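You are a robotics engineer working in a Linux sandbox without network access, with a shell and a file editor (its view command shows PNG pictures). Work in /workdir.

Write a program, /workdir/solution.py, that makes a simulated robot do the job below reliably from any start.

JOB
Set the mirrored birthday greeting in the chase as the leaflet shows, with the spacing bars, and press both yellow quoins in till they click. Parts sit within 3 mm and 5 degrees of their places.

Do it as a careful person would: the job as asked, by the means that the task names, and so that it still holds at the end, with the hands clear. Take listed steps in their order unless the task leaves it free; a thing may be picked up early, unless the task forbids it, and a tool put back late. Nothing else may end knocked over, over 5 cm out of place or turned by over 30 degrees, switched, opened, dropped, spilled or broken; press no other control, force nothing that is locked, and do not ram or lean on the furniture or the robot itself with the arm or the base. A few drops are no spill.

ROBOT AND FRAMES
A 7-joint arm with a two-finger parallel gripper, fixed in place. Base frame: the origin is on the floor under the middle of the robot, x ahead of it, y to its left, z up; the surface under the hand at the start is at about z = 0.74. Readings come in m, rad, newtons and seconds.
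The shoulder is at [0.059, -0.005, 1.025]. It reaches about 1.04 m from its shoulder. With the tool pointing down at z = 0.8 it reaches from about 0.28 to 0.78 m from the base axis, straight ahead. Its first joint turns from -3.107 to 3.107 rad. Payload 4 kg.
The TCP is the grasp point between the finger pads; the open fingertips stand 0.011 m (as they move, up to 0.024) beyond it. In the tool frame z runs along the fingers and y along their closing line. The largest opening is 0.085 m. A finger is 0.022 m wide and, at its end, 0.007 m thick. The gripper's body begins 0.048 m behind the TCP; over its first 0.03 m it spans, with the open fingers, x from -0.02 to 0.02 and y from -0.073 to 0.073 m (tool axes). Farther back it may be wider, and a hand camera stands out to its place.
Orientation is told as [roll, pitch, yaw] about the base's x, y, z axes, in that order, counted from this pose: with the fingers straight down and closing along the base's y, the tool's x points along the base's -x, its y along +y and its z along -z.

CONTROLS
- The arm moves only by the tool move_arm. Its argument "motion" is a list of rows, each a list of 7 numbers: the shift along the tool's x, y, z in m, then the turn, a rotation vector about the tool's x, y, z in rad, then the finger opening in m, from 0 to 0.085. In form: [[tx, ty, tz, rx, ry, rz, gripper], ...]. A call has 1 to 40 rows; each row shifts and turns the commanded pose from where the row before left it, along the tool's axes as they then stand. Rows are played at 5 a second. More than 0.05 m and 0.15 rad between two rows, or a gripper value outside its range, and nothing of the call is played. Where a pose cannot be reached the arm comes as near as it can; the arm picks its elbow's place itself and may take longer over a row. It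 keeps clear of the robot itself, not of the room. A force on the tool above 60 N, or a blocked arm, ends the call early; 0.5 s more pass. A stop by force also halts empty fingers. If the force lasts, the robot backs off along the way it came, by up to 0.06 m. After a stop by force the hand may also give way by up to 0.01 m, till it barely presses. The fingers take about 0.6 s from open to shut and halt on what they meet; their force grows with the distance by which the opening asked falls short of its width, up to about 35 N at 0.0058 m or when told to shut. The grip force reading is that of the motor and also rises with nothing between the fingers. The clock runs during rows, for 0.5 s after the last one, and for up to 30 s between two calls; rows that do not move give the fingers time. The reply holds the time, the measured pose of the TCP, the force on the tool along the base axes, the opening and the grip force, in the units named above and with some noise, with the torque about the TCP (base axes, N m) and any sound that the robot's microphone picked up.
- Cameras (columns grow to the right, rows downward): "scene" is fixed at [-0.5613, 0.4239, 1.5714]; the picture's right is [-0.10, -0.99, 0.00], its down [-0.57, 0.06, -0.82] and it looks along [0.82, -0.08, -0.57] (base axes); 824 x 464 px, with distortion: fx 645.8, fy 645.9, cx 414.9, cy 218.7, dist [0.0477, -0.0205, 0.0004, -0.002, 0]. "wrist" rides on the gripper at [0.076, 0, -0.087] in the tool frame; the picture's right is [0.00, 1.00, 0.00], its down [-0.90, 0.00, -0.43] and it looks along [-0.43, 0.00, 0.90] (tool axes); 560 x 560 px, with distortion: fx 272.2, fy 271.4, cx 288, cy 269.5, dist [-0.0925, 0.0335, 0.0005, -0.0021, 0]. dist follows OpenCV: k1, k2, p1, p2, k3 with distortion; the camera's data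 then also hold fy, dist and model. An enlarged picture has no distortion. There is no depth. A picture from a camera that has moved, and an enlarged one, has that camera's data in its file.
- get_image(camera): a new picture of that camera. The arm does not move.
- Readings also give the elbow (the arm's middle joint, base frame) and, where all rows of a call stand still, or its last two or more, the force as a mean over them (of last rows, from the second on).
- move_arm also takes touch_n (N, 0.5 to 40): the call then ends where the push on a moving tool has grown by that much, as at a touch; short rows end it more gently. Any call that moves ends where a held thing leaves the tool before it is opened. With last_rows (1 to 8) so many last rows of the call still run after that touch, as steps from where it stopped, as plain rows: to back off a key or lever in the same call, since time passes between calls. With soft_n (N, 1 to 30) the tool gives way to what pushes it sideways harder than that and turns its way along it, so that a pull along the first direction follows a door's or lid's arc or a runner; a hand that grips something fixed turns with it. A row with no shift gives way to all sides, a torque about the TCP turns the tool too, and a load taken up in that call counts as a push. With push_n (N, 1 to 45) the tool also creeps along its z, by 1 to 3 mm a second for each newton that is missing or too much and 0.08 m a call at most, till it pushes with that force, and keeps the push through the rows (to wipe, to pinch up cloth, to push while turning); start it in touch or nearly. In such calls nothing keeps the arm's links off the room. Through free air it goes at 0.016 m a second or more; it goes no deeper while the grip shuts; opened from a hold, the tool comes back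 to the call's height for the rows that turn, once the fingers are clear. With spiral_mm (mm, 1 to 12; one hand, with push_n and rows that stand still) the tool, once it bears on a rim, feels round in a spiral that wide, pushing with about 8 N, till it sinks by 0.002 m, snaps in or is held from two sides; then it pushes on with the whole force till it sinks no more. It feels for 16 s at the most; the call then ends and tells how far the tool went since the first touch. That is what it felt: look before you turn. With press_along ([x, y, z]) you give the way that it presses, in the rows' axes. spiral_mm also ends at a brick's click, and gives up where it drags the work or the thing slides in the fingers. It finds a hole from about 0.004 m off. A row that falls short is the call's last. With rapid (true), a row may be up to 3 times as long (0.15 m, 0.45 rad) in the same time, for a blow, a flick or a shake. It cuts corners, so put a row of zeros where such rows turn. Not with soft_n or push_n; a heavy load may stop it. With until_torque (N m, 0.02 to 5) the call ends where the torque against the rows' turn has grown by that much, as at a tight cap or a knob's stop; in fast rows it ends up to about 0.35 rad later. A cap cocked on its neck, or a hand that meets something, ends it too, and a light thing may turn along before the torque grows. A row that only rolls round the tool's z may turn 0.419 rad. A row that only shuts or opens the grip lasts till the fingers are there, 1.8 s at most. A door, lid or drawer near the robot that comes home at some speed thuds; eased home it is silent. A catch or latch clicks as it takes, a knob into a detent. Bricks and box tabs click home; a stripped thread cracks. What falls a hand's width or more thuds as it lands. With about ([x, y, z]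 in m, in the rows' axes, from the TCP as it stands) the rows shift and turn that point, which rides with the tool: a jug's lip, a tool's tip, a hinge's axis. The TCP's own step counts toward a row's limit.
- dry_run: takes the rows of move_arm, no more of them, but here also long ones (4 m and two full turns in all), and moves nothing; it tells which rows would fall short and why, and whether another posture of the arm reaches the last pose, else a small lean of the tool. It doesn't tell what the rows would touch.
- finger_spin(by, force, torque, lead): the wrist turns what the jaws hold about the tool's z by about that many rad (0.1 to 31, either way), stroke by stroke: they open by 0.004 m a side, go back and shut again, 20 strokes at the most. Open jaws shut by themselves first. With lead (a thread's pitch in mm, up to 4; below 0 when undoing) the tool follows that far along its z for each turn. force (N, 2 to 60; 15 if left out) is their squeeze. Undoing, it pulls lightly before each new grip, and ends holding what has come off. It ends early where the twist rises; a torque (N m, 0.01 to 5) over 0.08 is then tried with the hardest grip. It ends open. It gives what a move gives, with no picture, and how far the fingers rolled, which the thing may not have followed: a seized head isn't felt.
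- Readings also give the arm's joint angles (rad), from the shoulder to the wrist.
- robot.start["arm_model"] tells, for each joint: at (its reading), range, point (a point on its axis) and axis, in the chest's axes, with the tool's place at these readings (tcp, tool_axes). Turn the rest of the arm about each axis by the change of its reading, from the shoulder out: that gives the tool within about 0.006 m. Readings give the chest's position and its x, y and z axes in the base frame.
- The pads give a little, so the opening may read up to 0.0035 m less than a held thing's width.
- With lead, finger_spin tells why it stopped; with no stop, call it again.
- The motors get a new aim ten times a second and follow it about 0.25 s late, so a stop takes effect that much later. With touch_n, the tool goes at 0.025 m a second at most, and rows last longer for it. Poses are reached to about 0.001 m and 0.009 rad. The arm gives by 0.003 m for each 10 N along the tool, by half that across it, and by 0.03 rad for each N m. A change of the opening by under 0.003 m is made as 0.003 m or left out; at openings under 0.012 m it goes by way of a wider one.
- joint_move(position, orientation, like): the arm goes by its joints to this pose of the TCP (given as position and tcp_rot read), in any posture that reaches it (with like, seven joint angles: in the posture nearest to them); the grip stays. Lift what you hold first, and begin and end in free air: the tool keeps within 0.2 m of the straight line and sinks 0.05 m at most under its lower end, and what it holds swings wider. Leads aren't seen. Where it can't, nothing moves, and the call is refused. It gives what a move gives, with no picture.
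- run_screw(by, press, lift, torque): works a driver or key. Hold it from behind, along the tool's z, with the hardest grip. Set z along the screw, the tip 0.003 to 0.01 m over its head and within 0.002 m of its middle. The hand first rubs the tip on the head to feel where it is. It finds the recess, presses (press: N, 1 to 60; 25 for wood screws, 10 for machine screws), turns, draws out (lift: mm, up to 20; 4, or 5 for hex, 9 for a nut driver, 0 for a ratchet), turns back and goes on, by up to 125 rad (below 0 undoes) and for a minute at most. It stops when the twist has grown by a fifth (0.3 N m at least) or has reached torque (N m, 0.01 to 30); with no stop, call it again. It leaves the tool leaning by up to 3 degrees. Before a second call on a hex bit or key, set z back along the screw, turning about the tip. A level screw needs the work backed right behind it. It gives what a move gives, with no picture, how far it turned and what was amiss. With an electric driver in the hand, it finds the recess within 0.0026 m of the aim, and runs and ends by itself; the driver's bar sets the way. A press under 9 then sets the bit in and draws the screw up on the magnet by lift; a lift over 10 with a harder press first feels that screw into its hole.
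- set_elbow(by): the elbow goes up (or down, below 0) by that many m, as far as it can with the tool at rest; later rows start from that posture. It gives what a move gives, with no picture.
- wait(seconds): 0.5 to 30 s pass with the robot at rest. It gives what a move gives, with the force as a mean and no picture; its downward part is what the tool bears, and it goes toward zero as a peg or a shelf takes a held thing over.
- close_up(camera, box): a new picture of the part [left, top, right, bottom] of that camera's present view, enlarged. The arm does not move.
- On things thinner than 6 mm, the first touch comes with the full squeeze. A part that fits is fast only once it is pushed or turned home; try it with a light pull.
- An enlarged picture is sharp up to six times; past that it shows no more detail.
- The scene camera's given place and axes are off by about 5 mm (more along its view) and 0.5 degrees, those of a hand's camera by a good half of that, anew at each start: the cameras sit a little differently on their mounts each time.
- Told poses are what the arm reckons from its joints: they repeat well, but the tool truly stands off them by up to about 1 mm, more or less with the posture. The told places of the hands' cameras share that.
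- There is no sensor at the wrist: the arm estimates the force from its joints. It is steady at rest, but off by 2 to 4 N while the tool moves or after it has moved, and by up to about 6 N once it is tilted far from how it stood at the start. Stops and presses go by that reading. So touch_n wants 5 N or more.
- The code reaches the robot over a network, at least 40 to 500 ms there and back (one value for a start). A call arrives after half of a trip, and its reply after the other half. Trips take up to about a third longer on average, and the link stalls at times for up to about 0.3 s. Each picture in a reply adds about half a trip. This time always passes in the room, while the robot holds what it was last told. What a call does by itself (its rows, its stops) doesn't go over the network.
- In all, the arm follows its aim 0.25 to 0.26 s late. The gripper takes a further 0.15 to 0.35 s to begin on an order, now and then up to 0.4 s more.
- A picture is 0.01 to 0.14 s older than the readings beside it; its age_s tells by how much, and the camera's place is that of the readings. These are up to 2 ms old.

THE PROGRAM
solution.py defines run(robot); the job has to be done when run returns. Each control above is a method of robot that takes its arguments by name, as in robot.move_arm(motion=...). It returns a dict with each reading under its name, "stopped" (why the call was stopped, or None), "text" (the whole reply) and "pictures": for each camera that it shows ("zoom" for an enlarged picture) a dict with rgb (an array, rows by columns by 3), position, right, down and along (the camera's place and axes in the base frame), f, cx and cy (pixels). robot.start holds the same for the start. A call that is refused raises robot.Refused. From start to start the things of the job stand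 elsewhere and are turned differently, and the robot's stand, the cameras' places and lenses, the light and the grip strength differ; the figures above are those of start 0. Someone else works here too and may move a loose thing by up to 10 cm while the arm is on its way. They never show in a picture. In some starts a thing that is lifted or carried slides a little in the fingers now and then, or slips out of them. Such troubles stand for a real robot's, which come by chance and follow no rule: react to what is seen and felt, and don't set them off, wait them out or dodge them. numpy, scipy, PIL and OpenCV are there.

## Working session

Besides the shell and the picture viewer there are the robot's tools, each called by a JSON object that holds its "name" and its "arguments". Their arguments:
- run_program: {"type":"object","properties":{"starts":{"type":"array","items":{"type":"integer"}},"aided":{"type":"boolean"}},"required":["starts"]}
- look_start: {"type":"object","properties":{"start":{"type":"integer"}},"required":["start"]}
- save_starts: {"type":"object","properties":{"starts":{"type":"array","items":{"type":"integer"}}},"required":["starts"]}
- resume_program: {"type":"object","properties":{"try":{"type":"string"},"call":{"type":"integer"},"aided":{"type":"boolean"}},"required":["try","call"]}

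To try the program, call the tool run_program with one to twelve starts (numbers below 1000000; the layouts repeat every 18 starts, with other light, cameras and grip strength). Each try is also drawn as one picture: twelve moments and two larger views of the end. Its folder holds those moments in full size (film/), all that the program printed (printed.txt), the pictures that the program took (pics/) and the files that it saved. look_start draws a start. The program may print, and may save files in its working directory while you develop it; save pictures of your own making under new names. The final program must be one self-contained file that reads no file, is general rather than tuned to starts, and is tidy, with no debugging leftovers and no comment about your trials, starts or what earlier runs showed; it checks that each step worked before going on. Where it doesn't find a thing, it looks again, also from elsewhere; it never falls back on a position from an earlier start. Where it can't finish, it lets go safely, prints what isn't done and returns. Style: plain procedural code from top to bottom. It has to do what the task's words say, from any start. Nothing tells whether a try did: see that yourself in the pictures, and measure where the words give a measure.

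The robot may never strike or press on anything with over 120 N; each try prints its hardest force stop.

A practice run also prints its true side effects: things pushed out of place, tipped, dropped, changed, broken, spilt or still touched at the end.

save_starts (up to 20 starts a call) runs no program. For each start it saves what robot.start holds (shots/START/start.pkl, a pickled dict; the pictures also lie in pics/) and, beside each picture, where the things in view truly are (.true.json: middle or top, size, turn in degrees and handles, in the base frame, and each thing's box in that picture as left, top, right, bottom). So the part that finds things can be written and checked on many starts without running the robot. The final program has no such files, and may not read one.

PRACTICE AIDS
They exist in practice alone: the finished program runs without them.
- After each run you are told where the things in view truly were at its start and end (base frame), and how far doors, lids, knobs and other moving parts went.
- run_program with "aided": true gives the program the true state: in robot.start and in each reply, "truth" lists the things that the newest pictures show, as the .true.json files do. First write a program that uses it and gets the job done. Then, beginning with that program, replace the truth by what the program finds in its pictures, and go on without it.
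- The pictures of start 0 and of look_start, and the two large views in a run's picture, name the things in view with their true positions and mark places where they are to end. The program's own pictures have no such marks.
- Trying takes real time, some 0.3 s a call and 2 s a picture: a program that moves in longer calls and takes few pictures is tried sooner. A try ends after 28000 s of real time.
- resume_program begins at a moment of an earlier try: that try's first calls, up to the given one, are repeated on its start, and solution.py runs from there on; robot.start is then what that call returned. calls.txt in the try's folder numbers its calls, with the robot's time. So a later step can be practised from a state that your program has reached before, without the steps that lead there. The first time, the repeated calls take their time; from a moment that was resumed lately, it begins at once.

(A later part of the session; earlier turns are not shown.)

```bash
cd /workdir; cat runs/017_start21/resp.txt | cut -c1-90; tail -50 runs/017_start21/trace.txt | cut -c1-150
```

```text
[0, 0, 0] 1 0 e [ 0.  -0.   0.1] w [0. 0. 0.]
[0, 0, 0] 1 0 e [ 0.  -0.   0.1] w [0. 0. 0.]
[0, 0, 0] 1 0 e [ 0.  -0.   0.1] w [0. 0. 0.]
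[0, 0, 0] 1 0 e [ 0.  -0.   0.1] w [0. 0. 0.]
[0, 0.3, 0] 1 0 e [ 0.  -0.3  0.1] w [0. 0. 0.]
[0, 0.3, 0] 1 0 e [ 0.  -0.6  0.1] w [0. 0. 0.]
[0, 0.3, 0] 1 0 e [-0.1   0.13  0.  ] w [-0. -2. -0.]
[0, 0.3, 0] 1 0 e [-0.12 -0.31 -0.1 ] w [0. 0. 0.]
[0, 0.3, 0] 1 0 e [-0.12 -0.61  0.  ] w [0. 0. 0.]
[0, 0.3, 0] 1 0 e [0.61 0.32 0.1 ] w [-0. -2. -0.]
[0, 0.3, 0] 1 0 e [ 0.59 -0.12  0.1 ] w [-0. -2. -0.]
[0, 0.3, 0] 1 0 e [ 0.59 -0.42  0.1 ] w [0. 0. 0.]
[0, -0.3, 0] 1 0 e [ 0.67 -0.07  0.1 ] w [0. 0. 0.]
[0, -0.3, 0] 1 0 e [0.59 0.18 0.1 ] w [0. 0. 0.]
[0, -0.3, 0] 1 0 e [0.59 0.48 0.1 ] w [0. 0. 0.]
[0, -0.3, 0] 1 0 e [ 0.9  -0.22  0.  ] w [0. 0. 0.]
[0, -0.3, 0] 1 0 e [0.85 0.16 0.2 ] w [-0. -2. -0.]
[0, -0.3, 0] 1 0 e [0.85 0.46 0.1 ] w [0. 0. 0.]
[0, -0.3, 0] 1 0 e [-0.13 -0.63 -0.  ] w [0. 0. 0.]
[0, -0.3, 0] 1 0 e [-0.11 -0.2  -0.1 ] w [0. 0. 0.]
[0.3, 0, 0] 1 0 e [0.42 0.01 0.1 ] w [-0. -2. -0.]
[0.3, 0, 0] 1 0 e [ 0.18 -0.07  0.2 ] w [-0. -2. -0.]
[0.3, 0, 0] 1 0 e [-0.04 -0.02  0.1 ] w [0. 0. 0.]
[0.3, 0, 0] 1 0 e [-0.42 -0.07  0.1 ] w [0. 0. 0.]
[0.3, 0, 0] 1 0 e [0.58 0.33 0.1 ] w [-0. -2. -0.]
[0.3, 0, 0] 1 0 e [0.19 0.27 0.1 ] w [-0. -2. -0.]
[0.3, 0, 0] 1 0 e [-0.02  0.33  0.1 ] w [0. 0. 0.]
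[0.3, 0, 0] 1 0 e [ 0.64  0.51 -0.2 ] w [0. 0. 0.]
[-0.3, 0, 0] 1 0 e [0.81 0.54 0.  ] w [-0. -2. -0.]
[-0.3, 0, 0] 1 0 e [-0.11  0.19  0.1 ] w [0. 0. 0.]
[-0.3, 0, 0] 1 0 e [0.27 0.24 0.1 ] w [0. 0. 0.]
[-0.3, 0, 0] 1 0 e [0.57 0.24 0.1 ] w [-0. -2. -0.]
[-0.3, 0, 0] 1 0 e [-0.04 -0.02 -0.  ] w [0. 0. 0.]
[-0.3, 0, 0] 1 0 e [0.34 0.04 0.  ] w [0. 0. 0.]
[-0.3, 0, 0] 1 0 e [0.64 0.04 0.  ] w [-0. -2. -0.]
[-0.3, 0, 0] 1 0 e [ 0.86 -0.02 -0.  ] w [0. 0. 0.]
[0, 0, 10] 5 0 e [-0.1  -0.57  0.4 ] w [-0. -2. -0.]
[0, 0, -10] 5 0 e [ 0.34 -0.5   0.3 ] w [0. 0. 0.]
[0, 0, 10] 5 0 e [ 0.09 -0.31  0.4 ] w [-0. -2. -0.]
[0, 0, -10] 5 0 e [ 0.06 -0.44 -0.1 ] w [0. 0. 0.]
[0, 0, 10] 5 0 e [ 0.31 -0.28  0.3 ] w [-0. -2. -0.]
[0, 0, -10] 5 0 e [ 0.06 -0.08  0.1 ] w [0. 0. 0.]
[0, 0, 10] 5 0 e [ 0.7  -0.14  0.2 ] w [-0. -2. -0.]
[0, 0, -10] 5 0 e [ 0.28 -0.41  0.1 ] w [0. 0. 0.]
[0, 0, 10] 5 0 e [ 0.2  -0.48  0.5 ] w [-0. -2. -0.]
[0, 0, -10] 5 0 e [-0.22 -0.39  0.1 ] w [0. 0. 0.]
[0, 0, 10] 5 4 e [ 0.33 -0.14  0.5 ] w [-0. -2. -0.]
[0, 0, -10] 5 4 e [0.08 0.06 0.6 ] w [0. 0. 0.]
[0, 0, 10] 5 4 e [ 0.73 -0.36  0.3 ] w [0. 0. 0.]
[0, 0, -10] 5 4 e [ 0.11 -0.17  0.3 ] w [0. 0. 0.]
[0, 0, 10] 5 4 e [ 0.42 -0.09 -0.4 ] w [0. 0. 0.]
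[0, 0, -10] 5 4 e [-0.05 -0.28  0.3 ] w [-0. -2. -0.]
[0, 0, 10] 5 4 e [ 0.59 -0.34 -0.2 ] w [0. 0. 0.]
[0, 0, -10] 5 4 e [ 0.17 -0.25  0.5 ] w [-0. -2. -0.]
[0, 0, 10] 5 4 e [ 0.7 -0.5  0.2] w [0. 0. 0.]
[0, 0, -10] 5 4 e [ 0.  -0.   0.4] w [0. 0. 0.]
[0, 0, 1] 1 0 e [ 0.  -0.   0.6] w [-0. -2. -0.]
[0, 0, 1] 1 0 e [-0.11  0.16  0.3 ] w [0. 0. 0.]
[0, 0, 1] 1 0 e [-0.14  0.02  0.5 ] w [0. 0. 0.]
[0, 0, 1] 1 0 e [-0.11 -0.2   0.7 ] w [0. 0. 0.]
[0, 0, 1] 1 0 e [-0.03 -0.14  0.5 ] w [0. 0. 0.]
[0, 0, 1] 1 0 e [ 0.06 -0.09  0.2 ] w [0. 0. 0.]
[0, 0, 1] 1 0 e [-0.22 -0.04 -0.4 ] w [0. 0. 0.]
[0, 0, 1] 1 0 e [ 0.   -0.01 -0.1 ] w [0. 0. 0.]
[0, 0, 1] 1 0 e [-0.08 -0.07 -0.  ] w [-0. -2. -0.]
[0, 0, 1] 1 0 e [ 0.06 -0.09 -0.2 ] w [-0. -2. -0.]
[0, 0, -1] 1 0 e [ 0.06 -0.09 -0.2 ] w [0. 0. 0.]
[0, 0, -1] 1 0 e [ 0.25  0.16 -0.1 ] w [0. 0. 0.]
[0, 0, -1] 1 0 e [0.25 0.16 0.9 ] w [0. 0. 0.]
[0, 0, -1] 1 0 e [0.08 0.05 0.5 ] w [0. 0. 0.]
[0, 0, -1] 1 0 e [ 0.37 -0.36  0.7 ] w [0. 0. 0.]
[0, 0, -1] 1 0 e [0.22 0.03 0.5 ] w [0. 0. 0.]
[0, 0, -1] 1 0 e [ 0.33 -0.14  0.4 ] w [0. 0. 0.]
[0, 0, -1] 1 0 e [ 0.33 -0.14  0.6 ] w [0. 0. 0.]
[0, 0, -1] 1 0 e [0.22 0.03 0.3 ] w [0. 0. 0.]
[0, 0, -1] 1 0 e [ 0.28 -0.05  0.3 ] w [0. 0. 0.]
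[0, 10, 0] 2 0 e [ 0.85 -0.45  0.61] w [0. 0. 0.]
[0, -10, 0] 2 0 e [ 0.64 -0.41  0.3 ] w [-0. -2. -0.]
[0, 10, 0] 2 0 e [0.06 0.35 0.21] w [0. 0. 0.]
[0, -10, 0] 2 0 e [ 0.39 -0.22  0.3 ] w [-0. -2. -0.]
[0, 10, 0] 2 0 e [-0.24 -0.1   0.51] w [ 1. -0.  0.]
[0, -10, 0] 2 0 e [-0.24 -0.53 -0.  ] w [-0. -2. -0.]
[0, 10, 0] 2 0 e [0.23 0.1  0.21] w [ 1. -0.  0.]
[0, -10, 0] 2 0 e [-0.05 -0.28 -0.2 ] w [-0. -2. -0.]
[10, 0, 0] 2 0 e [ 0.26  0.24 -0.2 ] w [-0. -2. -0.]
[-10, 0, 0] 2 0 e [0.33 0.23 0.  ] w [0. 0. 0.]
[10, 0, 0] 2 0 e [0.29 0.02 0.7 ] w [-0. -2. -0.]
[-10, 0, 0] 2 0 e [ 0.26 -0.55  0.5 ] w [0. 0. 0.]
[10, 0, 0] 2 0 e [ 0.38 -0.29  0.8 ] w [-0. -2. -0.]
[-10, 0, 0] 2 0 e [ 0.42 -0.44  0.2 ] w [0. 0. 0.]
[10, 0, 0] 2 0 e [-0.04 -0.57 -0.3 ] w [-0. -2. -0.]
[-10, 0, 0] 2 0 e [ 0.04 -0.58  0.1 ] w [0. 0. 0.]
       167 move 15 touch_n=6 t 281.1 p [ 0.7 49.4 27.9] F [-0.2, -0.8, 3.2] w 0.0 j [ 0.09 -0.22] stopped in row 11: the force on the tool changed by 
PRINT spin 0.0 off 8.2 tip below wall top 6.3 [-0.2, -0.8, 3.2]
       168 move 1 t 282.0 p [ 1.  49.5 48.5] F [-0.8, -1.0, 1.2] w 0.0 j [ 0.09 -0.22]  
       169 move 6 t 283.9 p [-0.8 48.1 37.5] F [-1.2, -0.3, 1.5] w 0.0 j [ 0.09 -0.22]  
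       170 move 14 touch_n=6 t 287.3 p [ 0.6 45.6 22.1] F [1.3, -1.9, 0.9] w 0.0 j [ 0.09 -0.22] stopped in row 13: the force on the tool changed by a
PRINT spin 0.0 off 12.0 tip below wall top 12.1 [1.3, -1.9, 0.9]
       171 move 1 t 288.2 p [ 0.5 48.1 42.9] F [0.0, 0.7, 0.6] w 0.0 j [ 0.09 -0.22]  
       172 move 6 t 290.1 p [ 0.  46.5 37.7] F [-0.6, -2.0, 1.6] w 0.0 j [ 0.08 -0.22]  
       173 move 14 touch_n=6 t 293.9 p [-0.  45.5 20.2] F [0.4, 0.0, 2.7] w 0.0 j [ 0.08 -0.22] stopped in row 14: the force on the tool changed by as
PRINT spin 0.0 off 12.1 tip below wall top 14.0 [0.4, 0.0, 2.7]
       174 move 1 t 294.9 p [-0.8 46.7 39.5] F [-0.5, -0.5, 1.3] w 0.0 j [ 0.08 -0.23]  
       175 move 6 t 296.8 p [ 0.9 44.2 38.9] F [-1.3, -1.8, 2.2] w 0.0 j [ 0.08 -0.22]  
       176 move 15 touch_n=6 t 300.5 p [-0.9 44.5 20. ] F [-1.9, -2.1, 5.4] w 0.0 j [ 0.08 -0.22]  
PRINT spin 0.0 off 13.1 tip below wall top 14.2 [-1.9, -2.1, 5.4]
       177 move 1 t 301.4 p [-1.4 43.8 37.4] F [-1.0, 0.8, -0.2] w 0.0 j [ 0.07 -0.22]  
       178 move 6 t 303.3 p [ 0.2 41.8 38.6] F [-0.9, -1.0, 2.0] w 0.0 j [ 0.07 -0.22]  
       179 move 15 touch_n=6 t 307.1 p [ 1.1 42.6 20. ] F [-1.9, -1.1, 5.1] w 0.0 j [ 0.07 -0.22]  
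PRINT spin 0.0 off 15.0 tip below wall top 14.2 [-1.9, -1.1, 5.1]
       180 move 1 t 308.1 p [ 0.9 42.1 37.6] F [0.1, -0.6, 1.6] w 0.0 j [ 0.06 -0.22]  
       181 move 6 t 310.0 p [-0.2 37.6 38.4] F [-0.3, -0.1, 1.4] w 0.0 j [ 0.07 -0.22]  
       182 move 15 touch_n=6 t 314.0 p [-0.3 37.8 20. ] F [-1.1, -1.5, 2.2] w 0.0 j [ 0.07 -0.22] stopped in row 15: the force on the tool changed by 
PRINT spin 0.0 off 19.8 tip below wall top 14.2 [-1.1, -1.5, 2.2]
       183 move 1 t 314.9 p [-0.2 38.1 40.1] F [-0.4, 0.1, 1.9] w 0.0 j [ 0.07 -0.23]  
       184 move 17 t 319.0 p [-0.4 48.2 38.1] F [-0.4, -1.7, 1.2] w 0.0 j [-0.35  1.02]  
       185 set_ 0 t 320.4 p [-0.2 48.5 38.2] F [-1.3, -0.5, 1.3] w 0.0 j [-0.18  1.15]  
       186 move 14 touch_n=6 t 322.4 p [ 0.1 48.4 33.8] F [-0.5, 0.6, 2.2] w 0.0 j [-0.18  1.14] stopped in row 6: the force on the tool changed by as
PRINT spin 1.6 off 9.2 tip below wall top 0.4 [-0.5, 0.6, 2.2]
       187 move 1 t 323.3 p [ 0.2 47.9 54.4] F [0.2, -0.3, 0.7] w 0.0 j [-0.18  1.15]  
       188 move 5 t 325.0 p [-0.2 48.3 37.1] F [-1.3, -0.5, 1.1] w 0.0 j [-0.18  1.14]  
       189 move 14 touch_n=6 t 327.0 p [-0.4 48.  33.9] F [-0.5, -0.4, 1.8] w 0.0 j [-0.18  1.13] stopped in row 6: the force on the tool changed by a
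PRINT spin 1.6 off 9.6 tip below wall top 0.3 [-0.5, -0.4, 1.8]
       190 move 1 t 327.9 p [-0.2 47.8 53.7] F [-0.4, -0.2, 0.4] w 0.0 j [-0.19  1.14]  
       191 move 5 t 329.6 p [-0.5 47.7 38. ] F [-1.8, -0.6, 1.6] w 0.0 j [-0.19  1.14]  
       192 move 14 touch_n=6 t 333.1 p [-0.2 45.8 19.8] F [-1.6, -2.4, 6.3] w 0.0 j [-0.18  1.13]  
PRINT spin 1.6 off 11.8 tip below wall top 14.4 [-1.6, -2.4, 6.3]
       193 move 1 t 334.0 p [-0.3 45.3 36.9] F [-0.5, -0.5, -0.1] w 0.0 j [-0.19  1.13]  
       194 move 6 t 335.9 p [ 0.3 46.6 39.1] F [0.6, -0.4, 1.1] w 0.0 j [-0.2   1.13]  
       195 move 15 touch_n=6 t 339.9 p [ 0.1 46.1 19.9] F [-0.7, -1.6, 2.8] w 0.0 j [-0.19  1.13] stopped in row 15: the force on the tool changed by 
PRINT spin 1.6 off 11.5 tip below wall top 14.3 [-0.7, -1.6, 2.8]
       196 move 1 t 340.8 p [-0.2 46.6 40. ] F [-1.2, -1.0, 0.3] w 0.0 j [-0.2   1.13]  
       197 move 6 t 342.7 p [-0.1 44.2 37.4] F [-1.4, -0.4, 0.2] w 0.0 j [-0.2   1.12]  
       198 move 14 touch_n=6 t 346.2 p [ 0.1 45.9 20. ] F [-1.5, -1.3, 3.9] w 0.0 j [-0.2   1.11]  
PRINT spin 1.6 off 11.7 tip below wall top 14.2 [-1.5, -1.3, 3.9]
       199 move 1 t 347.1 p [ 0.8 45.8 38.8] F [0.2, -0.1, 0.4] w 0.0 j [-0.2   1.11]  
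       200 move 17 t 351.2 p [430.  293.  912.6] F [-0.6, -0.3, 0.6] w 0.0852 j [0.19 0.04]  
       202 move 10 t 354.3 p [343.6 415.7 912. ] F [-1.2, -0.7, 1.1] w 0.0852 j [ 0.16 -0.29]  
    chase [0.01 0.11] -0.02
    revise [0, 1] 0.27 0.1s 20 > 20 
  inspect_chase True
PRINT steps 0 calls 203 views 2 cpu 1
```

```bash
cd /workdir/dev && ls -la && wc -l p*_*.py && cat mk.sh && cat p0_head.py
```

```text
total 200
drwxr-xr-x 3 agent agent  4096 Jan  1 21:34 .
drwxr-xr-x 9 agent agent  4096 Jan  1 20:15 ..
-rw-r--r-- 1 agent agent 13730 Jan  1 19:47 cal.pkl
-rw-r--r-- 1 agent agent   147 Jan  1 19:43 data.py
-rw-r--r-- 1 agent agent  4898 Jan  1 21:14 dbg.py
-rw-r--r-- 1 agent agent  2215 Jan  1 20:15 j_collect.py
-rw-r--r-- 1 agent agent  2022 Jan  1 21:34 j_probe.py
-rw-r--r-- 1 agent agent    47 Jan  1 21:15 j_stop.py
-rwxr-xr-x 1 agent agent   154 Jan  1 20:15 mk.sh
-rw-r--r-- 1 agent agent   578 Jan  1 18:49 mont.py
-rw-r--r-- 1 agent agent  2573 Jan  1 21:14 off.py
drwxr-xr-x 2 agent agent  4096 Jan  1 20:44 old
-rw-r--r-- 1 agent agent 11310 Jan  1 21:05 p0_head.py
-rw-r--r-- 1 agent agent  9751 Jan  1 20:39 p2_vision.py
-rw-r--r-- 1 agent agent 14633 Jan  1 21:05 p3_search.py
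-rw-r--r-- 1 agent agent  8098 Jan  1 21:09 p4_arm.py
-rw-r--r-- 1 agent agent  5212 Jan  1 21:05 p5_look.py
-rw-r--r-- 1 agent agent  6394 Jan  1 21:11 p6_things.py
-rw-r--r-- 1 agent agent  8653 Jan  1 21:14 p7_grip.py
-rw-r--r-- 1 agent agent  9246 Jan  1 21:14 p8_set.py
-rw-r--r-- 1 agent agent  1808 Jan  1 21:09 p9_run.py
-rw-r--r-- 1 agent agent   637 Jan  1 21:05 t10.py
-rw-r--r-- 1 agent agent  2488 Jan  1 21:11 t11.py
-rw-r--r-- 1 agent agent   409 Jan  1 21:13 t12.py
-rw-r--r-- 1 agent agent   782 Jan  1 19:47 t2.py
-rw-r--r-- 1 agent agent  1879 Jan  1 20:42 t3.py
-rw-r--r-- 1 agent agent   472 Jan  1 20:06 t4.py
-rw-r--r-- 1 agent agent   414 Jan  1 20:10 t5.py
-rw-r--r-- 1 agent agent   868 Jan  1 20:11 t6.py
-rw-r--r-- 1 agent agent   703 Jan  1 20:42 t7.py
-rw-r--r-- 1 agent agent  1643 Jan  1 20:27 t8.py
-rw-r--r-- 1 agent agent  1218 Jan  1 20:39 t9.py
  268 p0_head.py
  201 p2_vision.py
  276 p3_search.py
  201 p4_arm.py
  104 p5_look.py
  136 p6_things.py
  169 p7_grip.py
  188 p8_set.py
   47 p9_run.py
 1590 total
#!/bin/bash
cd /workdir/dev
cat $(ls p[0-9]_*.py) "$@" > /workdir/solution.py && python3 -m py_compile /workdir/solution.py && wc -l /workdir/solution.py
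"""Sets the mirrored greeting "HAPPY BIRTHDAY" in the printer's chase and locks it with the quoins.

Lengths are in metres unless marked MM.  A pose is (R, p): axes as columns and a position, in the base
frame.  A box is (R, centre, half sizes).  The frame of the chase has its origin in the middle of the
chase, z up and the yellow marks on the -y wall; every part has those same axes when it is in place.
"""
from functools import lru_cache
from itertools import combinations, product

import cv2
import numpy as np
from scipy.spatial.transform import Rotation

MM = 0.001
X, Y, UP = LEVEL = np.eye(3)
S = {}  # what is known about the robot and the table


# ---------------------------------------------------------------- geometry

def turn(vector):
    return cv2.Rodrigues(np.asarray(vector, float))[0]


def turn_vector(R):
    return Rotation.from_matrix(R).as_rotvec()


def about_z(angle):
    return turn(angle * UP)


def dot(a, b):
    return np.einsum("...i,...i", a, b)


def norm(v):
    return np.sqrt(dot(v, v))


def unit(v):
    return v / np.maximum(norm(v), 1e-12)[..., None]


def wrap(angle):
    return (angle + np.pi) % (2 * np.pi) - np.pi


def ramp(value, zero, one):
    return np.minimum(np.maximum((value - zero) / (one - zero), 0), 1)


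def turn_between(a, b):
    axis = np.cross(a, b)
    return turn(unit(axis) * np.arctan2(norm(axis), a @ b))


def joined(outer, inner):
    return outer[0] @ inner[0], outer[1] + outer[0] @ inner[1]


def inverse(pose):
    return pose[0].T, -pose[1] @ pose[0]


def shifted(pose, shift):
    return pose[0], pose[1] + shift


def box_between(pose, low, high):
    low, high = np.minimum(low, high), np.maximum(low, high)
    return pose[0], pose[1] + pose[0] @ (low + high) / 2, (high - low) / 2


def stacked(boxes):
    return [np.array(column) for column in zip(*boxes)]


def gaps(boxes, others):
    """Table of the distances between two lists of boxes, by separating axes; below 0 they overlap."""
    (A, a, half_a), (B, b, half_b) = stacked(boxes), stacked(others)
    between = b[None] - a[:, None]
    table = np.maximum(
        (abs(between @ A) - half_a[:, None]).max(-1) - norm(half_b)[None],
        (abs(between.swapaxes(0, 1) @ B) - half_b[:, None]).max(-1).T - norm(half_a)[:, None])
    i, j = np.nonzero(table < 0.03)
    rows_a, rows_b = A[i].swapaxes(1, 2), B[j].swapaxes(1, 2)
    crossed = np.cross(rows_a[:, :, None], rows_b[:, None]).reshape(-1, 9, 3)
    axes = np.concatenate([rows_a, rows_b, unit(crossed + 1e-6 * rows_a[:, :1])], axis=1)
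    table[i, j] = (abs(axes @ between[i, j, :, None]) - abs(axes @ A[i]) @ half_a[i, :, None]
                   - abs(axes @ B[j]) @ half_b[j, :, None]).max((1, 2), initial=-1.0)
    return table


def hidden(points, eye, boxes):
    """Which points lie behind one of the boxes, seen from the eye."""
    R, centre, half = stacked(boxes)
    start = np.einsum("bi,bij->jb", eye - centre, R)[..., None]
    rays = R.transpose(2, 0, 1) @ (points - eye).T + 1e-12
    a, b = (-half.T[..., None] - start) / rays, (half.T[..., None] - start) / rays
    enter, leave = np.minimum(a, b).max(0), np.maximum(a, b).min(0)
    return ((enter < leave) & (leave > 0) & (enter < 1 - 1.5 * MM / norm(points - eye))).any(0)


def corners_of(box):
    return box[1] + np.array(list(product((-1, 1), repeat=3))) * box[2] @ box[0].T


def bottom(box):
    return box[1][2] - abs(box[0][2]) @ box[2]


# ---------------------------------------------------------------- the kit, as the leaflet shows it

def bowl(x, top, bottom, depth):
    t = np.linspace(0, np.pi, 9)
    return list(zip(x - depth * np.sin(t), (top + bottom + (top - bottom) * np.cos(t)) / 2))


def counter(stem, x, top, bottom, depth):
    return [(stem, top), *bowl(x, top, bottom, depth), (stem, bottom)]


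def both_halves(half):
    return half + [(-x, y) for x, y in half[::-1]]


def oblong(x0, x1, y0, y1):
    return [(x0, y0), (x1, y0), (x1, y1), (x0, y1)]


# Width of the block, outline of the raised letter and its holes, in mm.
TYPE = {
    "*": (30, both_halves([(0, 12.8), (3.4, 3.7), (13.1, 3.3), (5.5, -2.8), (8.1, -12.2), (0, -6.8)])),
    "H": (24, both_halves([(5.2, 3), (5.2, 15), (10.25, 15), (10.25, -15), (5.2, -15), (5.2, -2)])),
    "A": (27, both_halves([(3, 15), (11.75, -15), (7, -15), (4.6, -7.4)]), both_halves([(0, 9.8), (3.4, -2.7)])),
    "Y": (26, both_halves([(0, 2.4), (6.1, 15), (11.25, 15), (2.5, -2.6), (2.5, -15)])),
    "T": (20, both_halves([(8.25, 15), (8.25, 10.2), (2.05, 10.2), (2.05, -15)])),
    "I": (12, oblong(-3.25, 3.25, -15, 15)),
    "D": (25, counter(10.75, 1.2, 15, -15, 11.9), counter(5.9, 1.2, 10.2, -10.2, 6.6)),
    "P": (21, [(8.75, -15), *counter(8.75, -0.8, 15, -4.4, 8)[:-1], (4.3, -4.4), (4.3, -15)],
          counter(4.3, -0.8, 10.1, 0.4, 3.5)),
    "R": (23, [(9.75, -15), *counter(9.75, -0.8, 15, -3.8, 7.7)[:8], (-3.9, -2.8), (-9.75, -15), (-4.8, -15),
               (0.3, -3.8), (5.4, -3.8), (5.4, -15)], counter(5.4, -0.8, 10.1, 1, 3.3)),
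    "B": (22, [*counter(9.25, -1.2, 15, -1.2, 6.9)[:8], (-4.8, 0.8), *counter(9.25, -1.5, 2.2, -15, 7.75)[3:]],
          counter(4.8, -0.6, 10.4, 2.7, 3.2), counter(4.8, -1.2, -1.7, -10.4, 3.7)),
}
ROWS = ("*HAPPY*", "BIRTHDAY")
INSIDE = np.array([98.5, 57.6]) * MM  # half the opening of the chase
FLOOR = 6 * MM                        # its floor, over the table
MAT = 9 * MM                          # top of the mats, over the table
RIM, CREASE, MARK, TOP = range(4)     # edges: against the background, within one colour, round a marking, of a top
QUARTER_TURNS = [np.round(R) for R in Rotation.create_group("O").as_matrix()]


def edge_points(a, b):
    count = int(np.clip(round(norm(b - a) / (3 * MM)), 1, 14))
    return a + (np.arange(count)[:, None] + 0.7) / (count + 0.4) * (b - a)


def box_edges(half):
    edges = []
    for along in range(3):
        i, j = (along + 1) % 3, (along + 2) % 3
        for a, b in product((LEVEL[i], -LEVEL[i]), (LEVEL[j], -LEVEL[j])):
            ends = (a + b - LEVEL[along]) * half, (a + b + LEVEL[along]) * half
            edges += [(p, LEVEL[along], [2 * half[j] * a, 2 * half[i] * b], a + b, RIM) for p in edge_points(*ends)]
    return edges


def top_edges(polygon, height, sort, outward):
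    corners = np.c_[polygon, np.full(len(polygon), height)]
    following = np.roll(corners, -1, axis=0)
    sense = (-1 if outward else 1) * np.sign(np.cross(corners, following)[:, 2].sum())
    return [(p, unit(b - a), [UP, UP], sense * np.cross(UP, unit(b - a)), sort)
            for a, b in zip(corners, following) if norm(b - a) > MM for p in edge_points(a, b)]


def face_spots(half, faces):
    """Points spread over faces of a box, and the normals there."""
    ticks = [np.linspace(MM - h, h - MM, int(np.clip(h / MM, 4, 18))) for h in half]
    return stacked((spot, side * LEVEL[axis]) for axis, side in faces
                   for spot in product(*ticks[:axis], [side * half[axis]], *ticks[axis + 1:]))


def on_stamp(points):
    return 128 + 5 * points[..., :2] / MM


def make_shape(size, colour, marks=(), holes=(), lines=(), relief=0.0, either_way=False, shiny=False):
    """A box of one colour with markings on its top.  A shiny one shows its top only: its sides mirror the table."""
    half = np.array(size) * MM / 2
    marks, holes, lines = ([np.array(polygon) * MM for polygon in polygons] for polygons in (marks, holes, lines))
    edges = top_edges(oblong(-1, 1, -1, 1) * half[:2], half[2], TOP, True) if shiny else box_edges(half)
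    for polygons, sort, outward in ((marks, MARK, False), (holes, MARK, True), (lines, CREASE, False)):
        edges += [edge for polygon in polygons for edge in top_edges(polygon, half[2], sort, outward)]
    same = [R for R in QUARTER_TURNS if np.allclose(abs(R) @ half, half)
            and (R[2, 2] > 0 or not (marks or shiny)) and (R[0, 0] > 0 or not marks or either_way)]
    turns = [LEVEL]
    for R in [] if shiny or lines else QUARTER_TURNS:
        if not any(np.allclose(R @ twin, other) for twin in same for other in turns):
            turns.append(R)
    stamp = np.zeros((256, 256), np.float32)
    cv2.fillPoly(stamp, [np.int32(16 * on_stamp(polygon)) for polygon in marks + holes], 1, shift=4)
    shape = dict(zip(("points", "along", "faces", "away", "sort"), stacked(edges)))
    shape.update(zip(("spots", "normals"), face_spots(half, [(2, 1)] if shiny else product(range(3), (-1, 1)))))
    return dict(shape, half=half, colour=colour, drawn=marks + holes + lines, relief=relief * MM, same=same,
                turns=turns, stamp=cv2.GaussianBlur(stamp, (0, 0), 2))


SHAPES = {letter: make_shape((width, 36, 21), "wood", [outer], holes, relief=2, either_way=letter == "I")
          for letter, (width, outer, *holes) in TYPE.items()}
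SHAPES["brown bar"] = make_shape((179, 12, 14), "brown")
SHAPES["red bar"] = make_shape((16, 84, 14), "red")
SHAPES["silver bar"] = make_shape((195, 14, 14), "grey", shiny=True)
SHAPES["quoin"] = make_shape((48, 16, 17), "yellow", [oblong(-19, 19, -1.1, 1.1)], either_way=True)
SHAPES["chase"] = make_shape((225, 143.2, 20), "grey", [oblong(20, 72, -68.1, -61.1), oblong(-72, -20, -68.1, -61.1)],
                             lines=[oblong(-98.5, 98.5, -57.6, 57.6)], relief=0.8)
KIT = [*"".join(ROWS), "brown bar", "red bar", "silver bar", "quoin", "quoin"]


def name_of(kind):
    return "star block" if kind == "*" else f"letter {kind}" if kind in TYPE else kind


def body(kind, pose, raised=True):
    half = SHAPES[kind]["half"]
    return box_between(pose, -half, half + raised * SHAPES[kind]["relief"] * UP)


def chase_boxes(pose):
    half = SHAPES["chase"]["half"]
    boxes = [box_between(pose, -half, [*half[:2], FLOOR - half[2]])]
    for side in (-1, 1):
        boxes.append(box_between(pose, [side * INSIDE[0], -half[1], -half[2]], half * [side, 1, 1]))
        boxes.append(box_between(pose, [-half[0], side * INSIDE[1], -half[2]], half * [1, side, 1]))
    return boxes


# ---------------------------------------------------------------- the hand

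DOWN = np.diag([-1.0, 1.0, -1.0])  # tool axes at roll = pitch = yaw = 0
CAMERA_AT = np.array([0.076, 0.0, -0.087])
CAMERA_AXES = np.array([[0, -0.903, -0.43], [1, 0, 0], [0, -0.43, 0.903]])  # right, down and along, as columns
OPEN = 0.085
PAD = 7 * MM


def fingertip(opening):
    """How far the fingertips stand beyond the TCP."""
    return np.sqrt(0.0575 ** 2 - (opening / 2 - 0.0057) ** 2) - 0.033


def finger_boxes(pose, opening):
    """The two pads first, then the brackets and links behind them."""
    tip, inner = fingertip(opening), opening / 2
    pieces = ((0.011, 0.0, PAD, 0.0, 0.038), (0.011, PAD, 0.012, 0.012, 0.02), (0.013, PAD, 0.02, 0.02, 0.04),
              (0.02, 0.0, 0.03, 0.04, 0.07))
    return [box_between(pose, [-wide, side * (inner + y0), tip - z1], [wide, side * (inner + y1), tip - z0])
            for wide, y0, y1, z0, z1 in pieces for side in (-1, 1)]


def hand_boxes(pose, opening):
    return finger_boxes(pose, opening) + [
        box_between(pose, [-0.02, -0.073, -0.078], [0.02, 0.073, -0.048]),
        box_between(pose, [-0.042, -0.062, -0.13], [0.042, 0.062, -0.078]),
        box_between(pose, [-0.047, -0.047, -0.35], [0.047, 0.047, -0.13]),
        box_between(pose, [0.04, -0.048, -0.13], [0.102, 0.048, -0.076])]
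```

```bash
cd /workdir/dev && cat p4_arm.py
```

```text
# ---------------------------------------------------------------- moving the arm

SHOULDER = np.array([0.06, 0.0, 1.025])
UPPER_ARM, FOREARM, HAND = 0.4208, 0.3143, 0.3095
CLEAR = 0.05  # the hand and its load travel this far over the table


def call(control, **arguments):
    reply = S["reply"] = getattr(S["robot"], control)(**arguments)
    S["tool"] = tool_pose(reply)
    S["clicks"] += "snap" in str(reply.get("heard"))
    if S["held"] and reply["width"] < S["held"]["width"] - 6 * MM:
        lose_load()
    return reply


def lose_load():
    """Notes that the load has left the fingers, and where it is likely to lie now."""
    kind, (R, centre) = S["held"]["kind"], joined(S["tool"], S["held"]["pose"])
    print(f"The {name_of(kind)} slipped out of the fingers.")
    S["things"].append({"kind": kind, "pose": (R, centre * [1, 1, 0] + (S["table"] + 0.017) * UP), "merit": SURE})
    S["held"] = None


def tool_pose(reply):
    return Rotation.from_euler("xyz", reply["tcp_rot"]).as_matrix() @ DOWN, np.array(reply["position"], float)


def tool_axes(heading, lean=(0, 0, 0)):
    return turn(lean) @ about_z(heading) @ DOWN


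def heading_of(R):
    q = Rotation.from_matrix(R @ DOWN).as_quat()
    return wrap(2 * np.arctan2(q[2], q[3]))


def lean_of(R):
    return turn_vector(R @ DOWN @ about_z(-heading_of(R)))


def outward(point):
    return unit((point - SHOULDER) * [1, 1, 0])


def bearing(point):
    return np.arctan2(*outward(point)[1::-1])


def wrist_turn(pose, slack=0.0):
    """The angle of the last joint at a pose of the tool, with the elbow up; None if the pose is out of reach."""
    wrist = pose[1] - HAND * pose[0][:, 2] - SHOULDER
    distance, toward = norm(wrist), unit(wrist)
    if distance > 0.727 - slack or norm(wrist[:2]) < 0.22 + slack or distance < 0.3 + slack:
        return None
    along = (UPPER_ARM ** 2 - FOREARM ** 2 + distance ** 2) / (2 * distance)
    forearm = unit(wrist - along * toward - np.sqrt(UPPER_ARM ** 2 - along ** 2) * unit(UP - toward[2] * toward))
    hinge = np.cross(forearm, pose[0][:, 2])
    if not -0.33 + 5 * slack < forearm @ pose[0][:, 2] < 0.96 - 2 * slack or hinge @ np.cross(UP, toward) < 0:
        return None
    return np.arctan2(hinge @ pose[0][:, 0], -hinge @ pose[0][:, 1])


def awkwardness(pose):
    """A cost that grows as the last joint nears its stop; None if the pose is out of reach."""
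    angle = wrist_turn(pose, 0.008)
    return None if angle is None else 0.03 * abs(angle) + 0.4 * ramp(abs(angle), 2.6, 3.1)


def line(start, end, step=0.033, laps=0):
    """Poses at most a row apart, after the start and up to the end; laps adds full turns about the vertical."""
    heading, leans = heading_of(start[0]), (lean_of(start[0]), lean_of(end[0]))
    swing = wrap(heading_of(end[0]) - heading) + 2 * np.pi * laps
    count = np.ceil(max(1, norm(end[1] - start[1]) / step, (abs(swing) + norm(leans[1] - leans[0])) / 0.14))
    return [(tool_axes(heading + t * swing, leans[0] + t * (leans[1] - leans[0])), start[1] + t * (end[1] - start[1]))
            for t in np.arange(1, count + 1) / count]


def play(poses, rest=0, **options):
    """Runs the tool through poses.  False if it was stopped, fell short or lost its load."""
    poses, held = list(poses) + [poses[-1]] * rest, S["held"]
    for first in range(0, len(poses), 40):
        batch = poses[first:first + 40]
        rows = [[*map(float, (q - p) @ R), *map(float, turn_vector(R.T @ Q)), float(S["opening"])]
                for (R, p), (Q, q) in zip([poses[first - 1] if first else S["tool"]] + batch, batch)]
        stopped = call("move_arm", motion=rows, **options)["stopped"]
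        if stopped or S["held"] is not held or not is_at(batch[-1], 0.01, 0.05):
            return False
    return True


def is_at(pose, distance, angle):
    return norm(S["tool"][1] - pose[1]) < distance and norm(turn_vector(S["tool"][0].T @ pose[0])) < angle


def move(pose, step=0.033, **options):
    return play(line(S["tool"], pose, step), **options)


def trim(pose):
    """Works off the small error that is left after a move through free air."""
    for _ in range(3):
        if not is_at(pose, 0.2 * MM, 0.0025) and not move(pose):
            return False
    return is_at(pose, 1.5 * MM, 0.02)


def set_fingers(opening):
    S["opening"] = np.clip(opening, 0, OPEN)
    play([S["tool"]], rest=2)
    return S["reply"]["width"]


def clearance(pose, opening, boxes):
    """The least room between the hand and some boxes; its body is given more than its fingers."""
    return (gaps(hand_boxes(pose, opening), boxes).min(1) - 4 * MM * (np.arange(12) > 7)).min()


def moving_boxes(pose):
    held = S["held"]
    if held:
        return hand_boxes(pose, held["width"]) + [body(held["kind"], joined(pose, held["pose"]))]
    return hand_boxes(pose, S["opening"])


def lifted(pose):
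    """The pose, raised till the hand and its load pass over everything that lies on the table."""
    lowest = min(centre[2] - abs(R[2]) @ half for R, centre, half in moving_boxes(pose))
    return shifted(pose, max(0.0, S["table"] + CLEAR - lowest) * UP)


def is_passable(pose, slack=0.0):
    return wrist_turn(pose, slack) is not None and (
        not S["tall"] or gaps(moving_boxes(pose), S["tall"]).min() > 4 * MM + slack)


def best_line(start, end, last_joint):
    """The line between two poses that keeps the last joint best within its range, and that joint's final angle."""
    options = []
    for laps in (0, -1, 1):
        poses = line(start, end, laps=laps)
        angles = [wrist_turn(pose) for pose in poses]
        track = np.unwrap([last_joint] + [angle for angle in angles if angle is not None])
        options.append((max(abs(track[-1]) - 3.05, 0) + 0.05 * abs(track[-1] - track[0]), poses, track[-1]))
    return min(options, key=lambda option: option[0])[1:]


def route(goal):
    """Poses that lead up from the tool, across to the goal past the leaflet, and down to it; None if there are none."""
    start, end = lifted(S["tool"]), lifted(goal)
    for pull in (0.0, 0.06, 0.14, 0.24):
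        corners = [shifted(pose, -pull * outward(pose[1]) * ramp(norm((pose[1] - SHOULDER)[:2]), 0.25, 0.5))
                   for pose in (start, end)]
        if pull == 0.24:
            corners = [(tool_axes(heading_of(R)), SHOULDER + 0.45 * outward(p) + 0.05 * UP) for R, p in (start, end)]
        across, last_joint = [start], S["reply"]["joint angles"][6]
        for corner in corners * bool(pull) + [end]:
            poses, last_joint = best_line(across[-1], corner, last_joint)
            across += [lifted(pose) for pose in poses]
        if all(is_passable(pose) for pose in across[1:-1]):
            return line(S["tool"], start, 0.015) + across + line(end, goal, 0.02)
    return None


def travel(goal, rest=0):
    poses, held = route(goal), S["held"]
    if poses is None or not play(poses, rest):
        return False
    _, shoulder, swivel, *_ = S["reply"]["joint angles"]
    if abs(np.sin(swivel) * np.sin(shoulder)) > 0.25:
        call("set_elbow", by=0.3)
    return S["held"] is held


def rise():
    """Draws the hand up between the planes of its pads, till it is clear of the things on the table."""
    return move(shifted(S["tool"], (lifted(S["tool"])[1] - S["tool"][1])[2] * way_up(S["tool"])), 0.008)


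def way_up(pose):
    """The steepest direction along the pads, of a length that gains one unit of height."""
    way = UP - pose[0][2, 1] * pose[0][:, 1]
    return way / way[2]


def reach_down(pose, opening):
    """Brings the empty fingers to a pose from above.  False, with the hand drawn back, if they meet something."""
    S["opening"] = opening
    above = shifted(pose, (S["table"] + 0.036 - min(map(bottom, finger_boxes(pose, opening)))) * way_up(pose))
    if above[1][2] < pose[1][2] + 0.012:
        above = shifted(pose, 0.012 * way_up(pose))
    if not travel(above):
        return False
    if abs(S["reply"]["width"] - opening) > MM:
        set_fingers(opening)
    if trim(above) and move(pose, 3 * MM, touch_n=7):
        return True
    rise()
    return False
```

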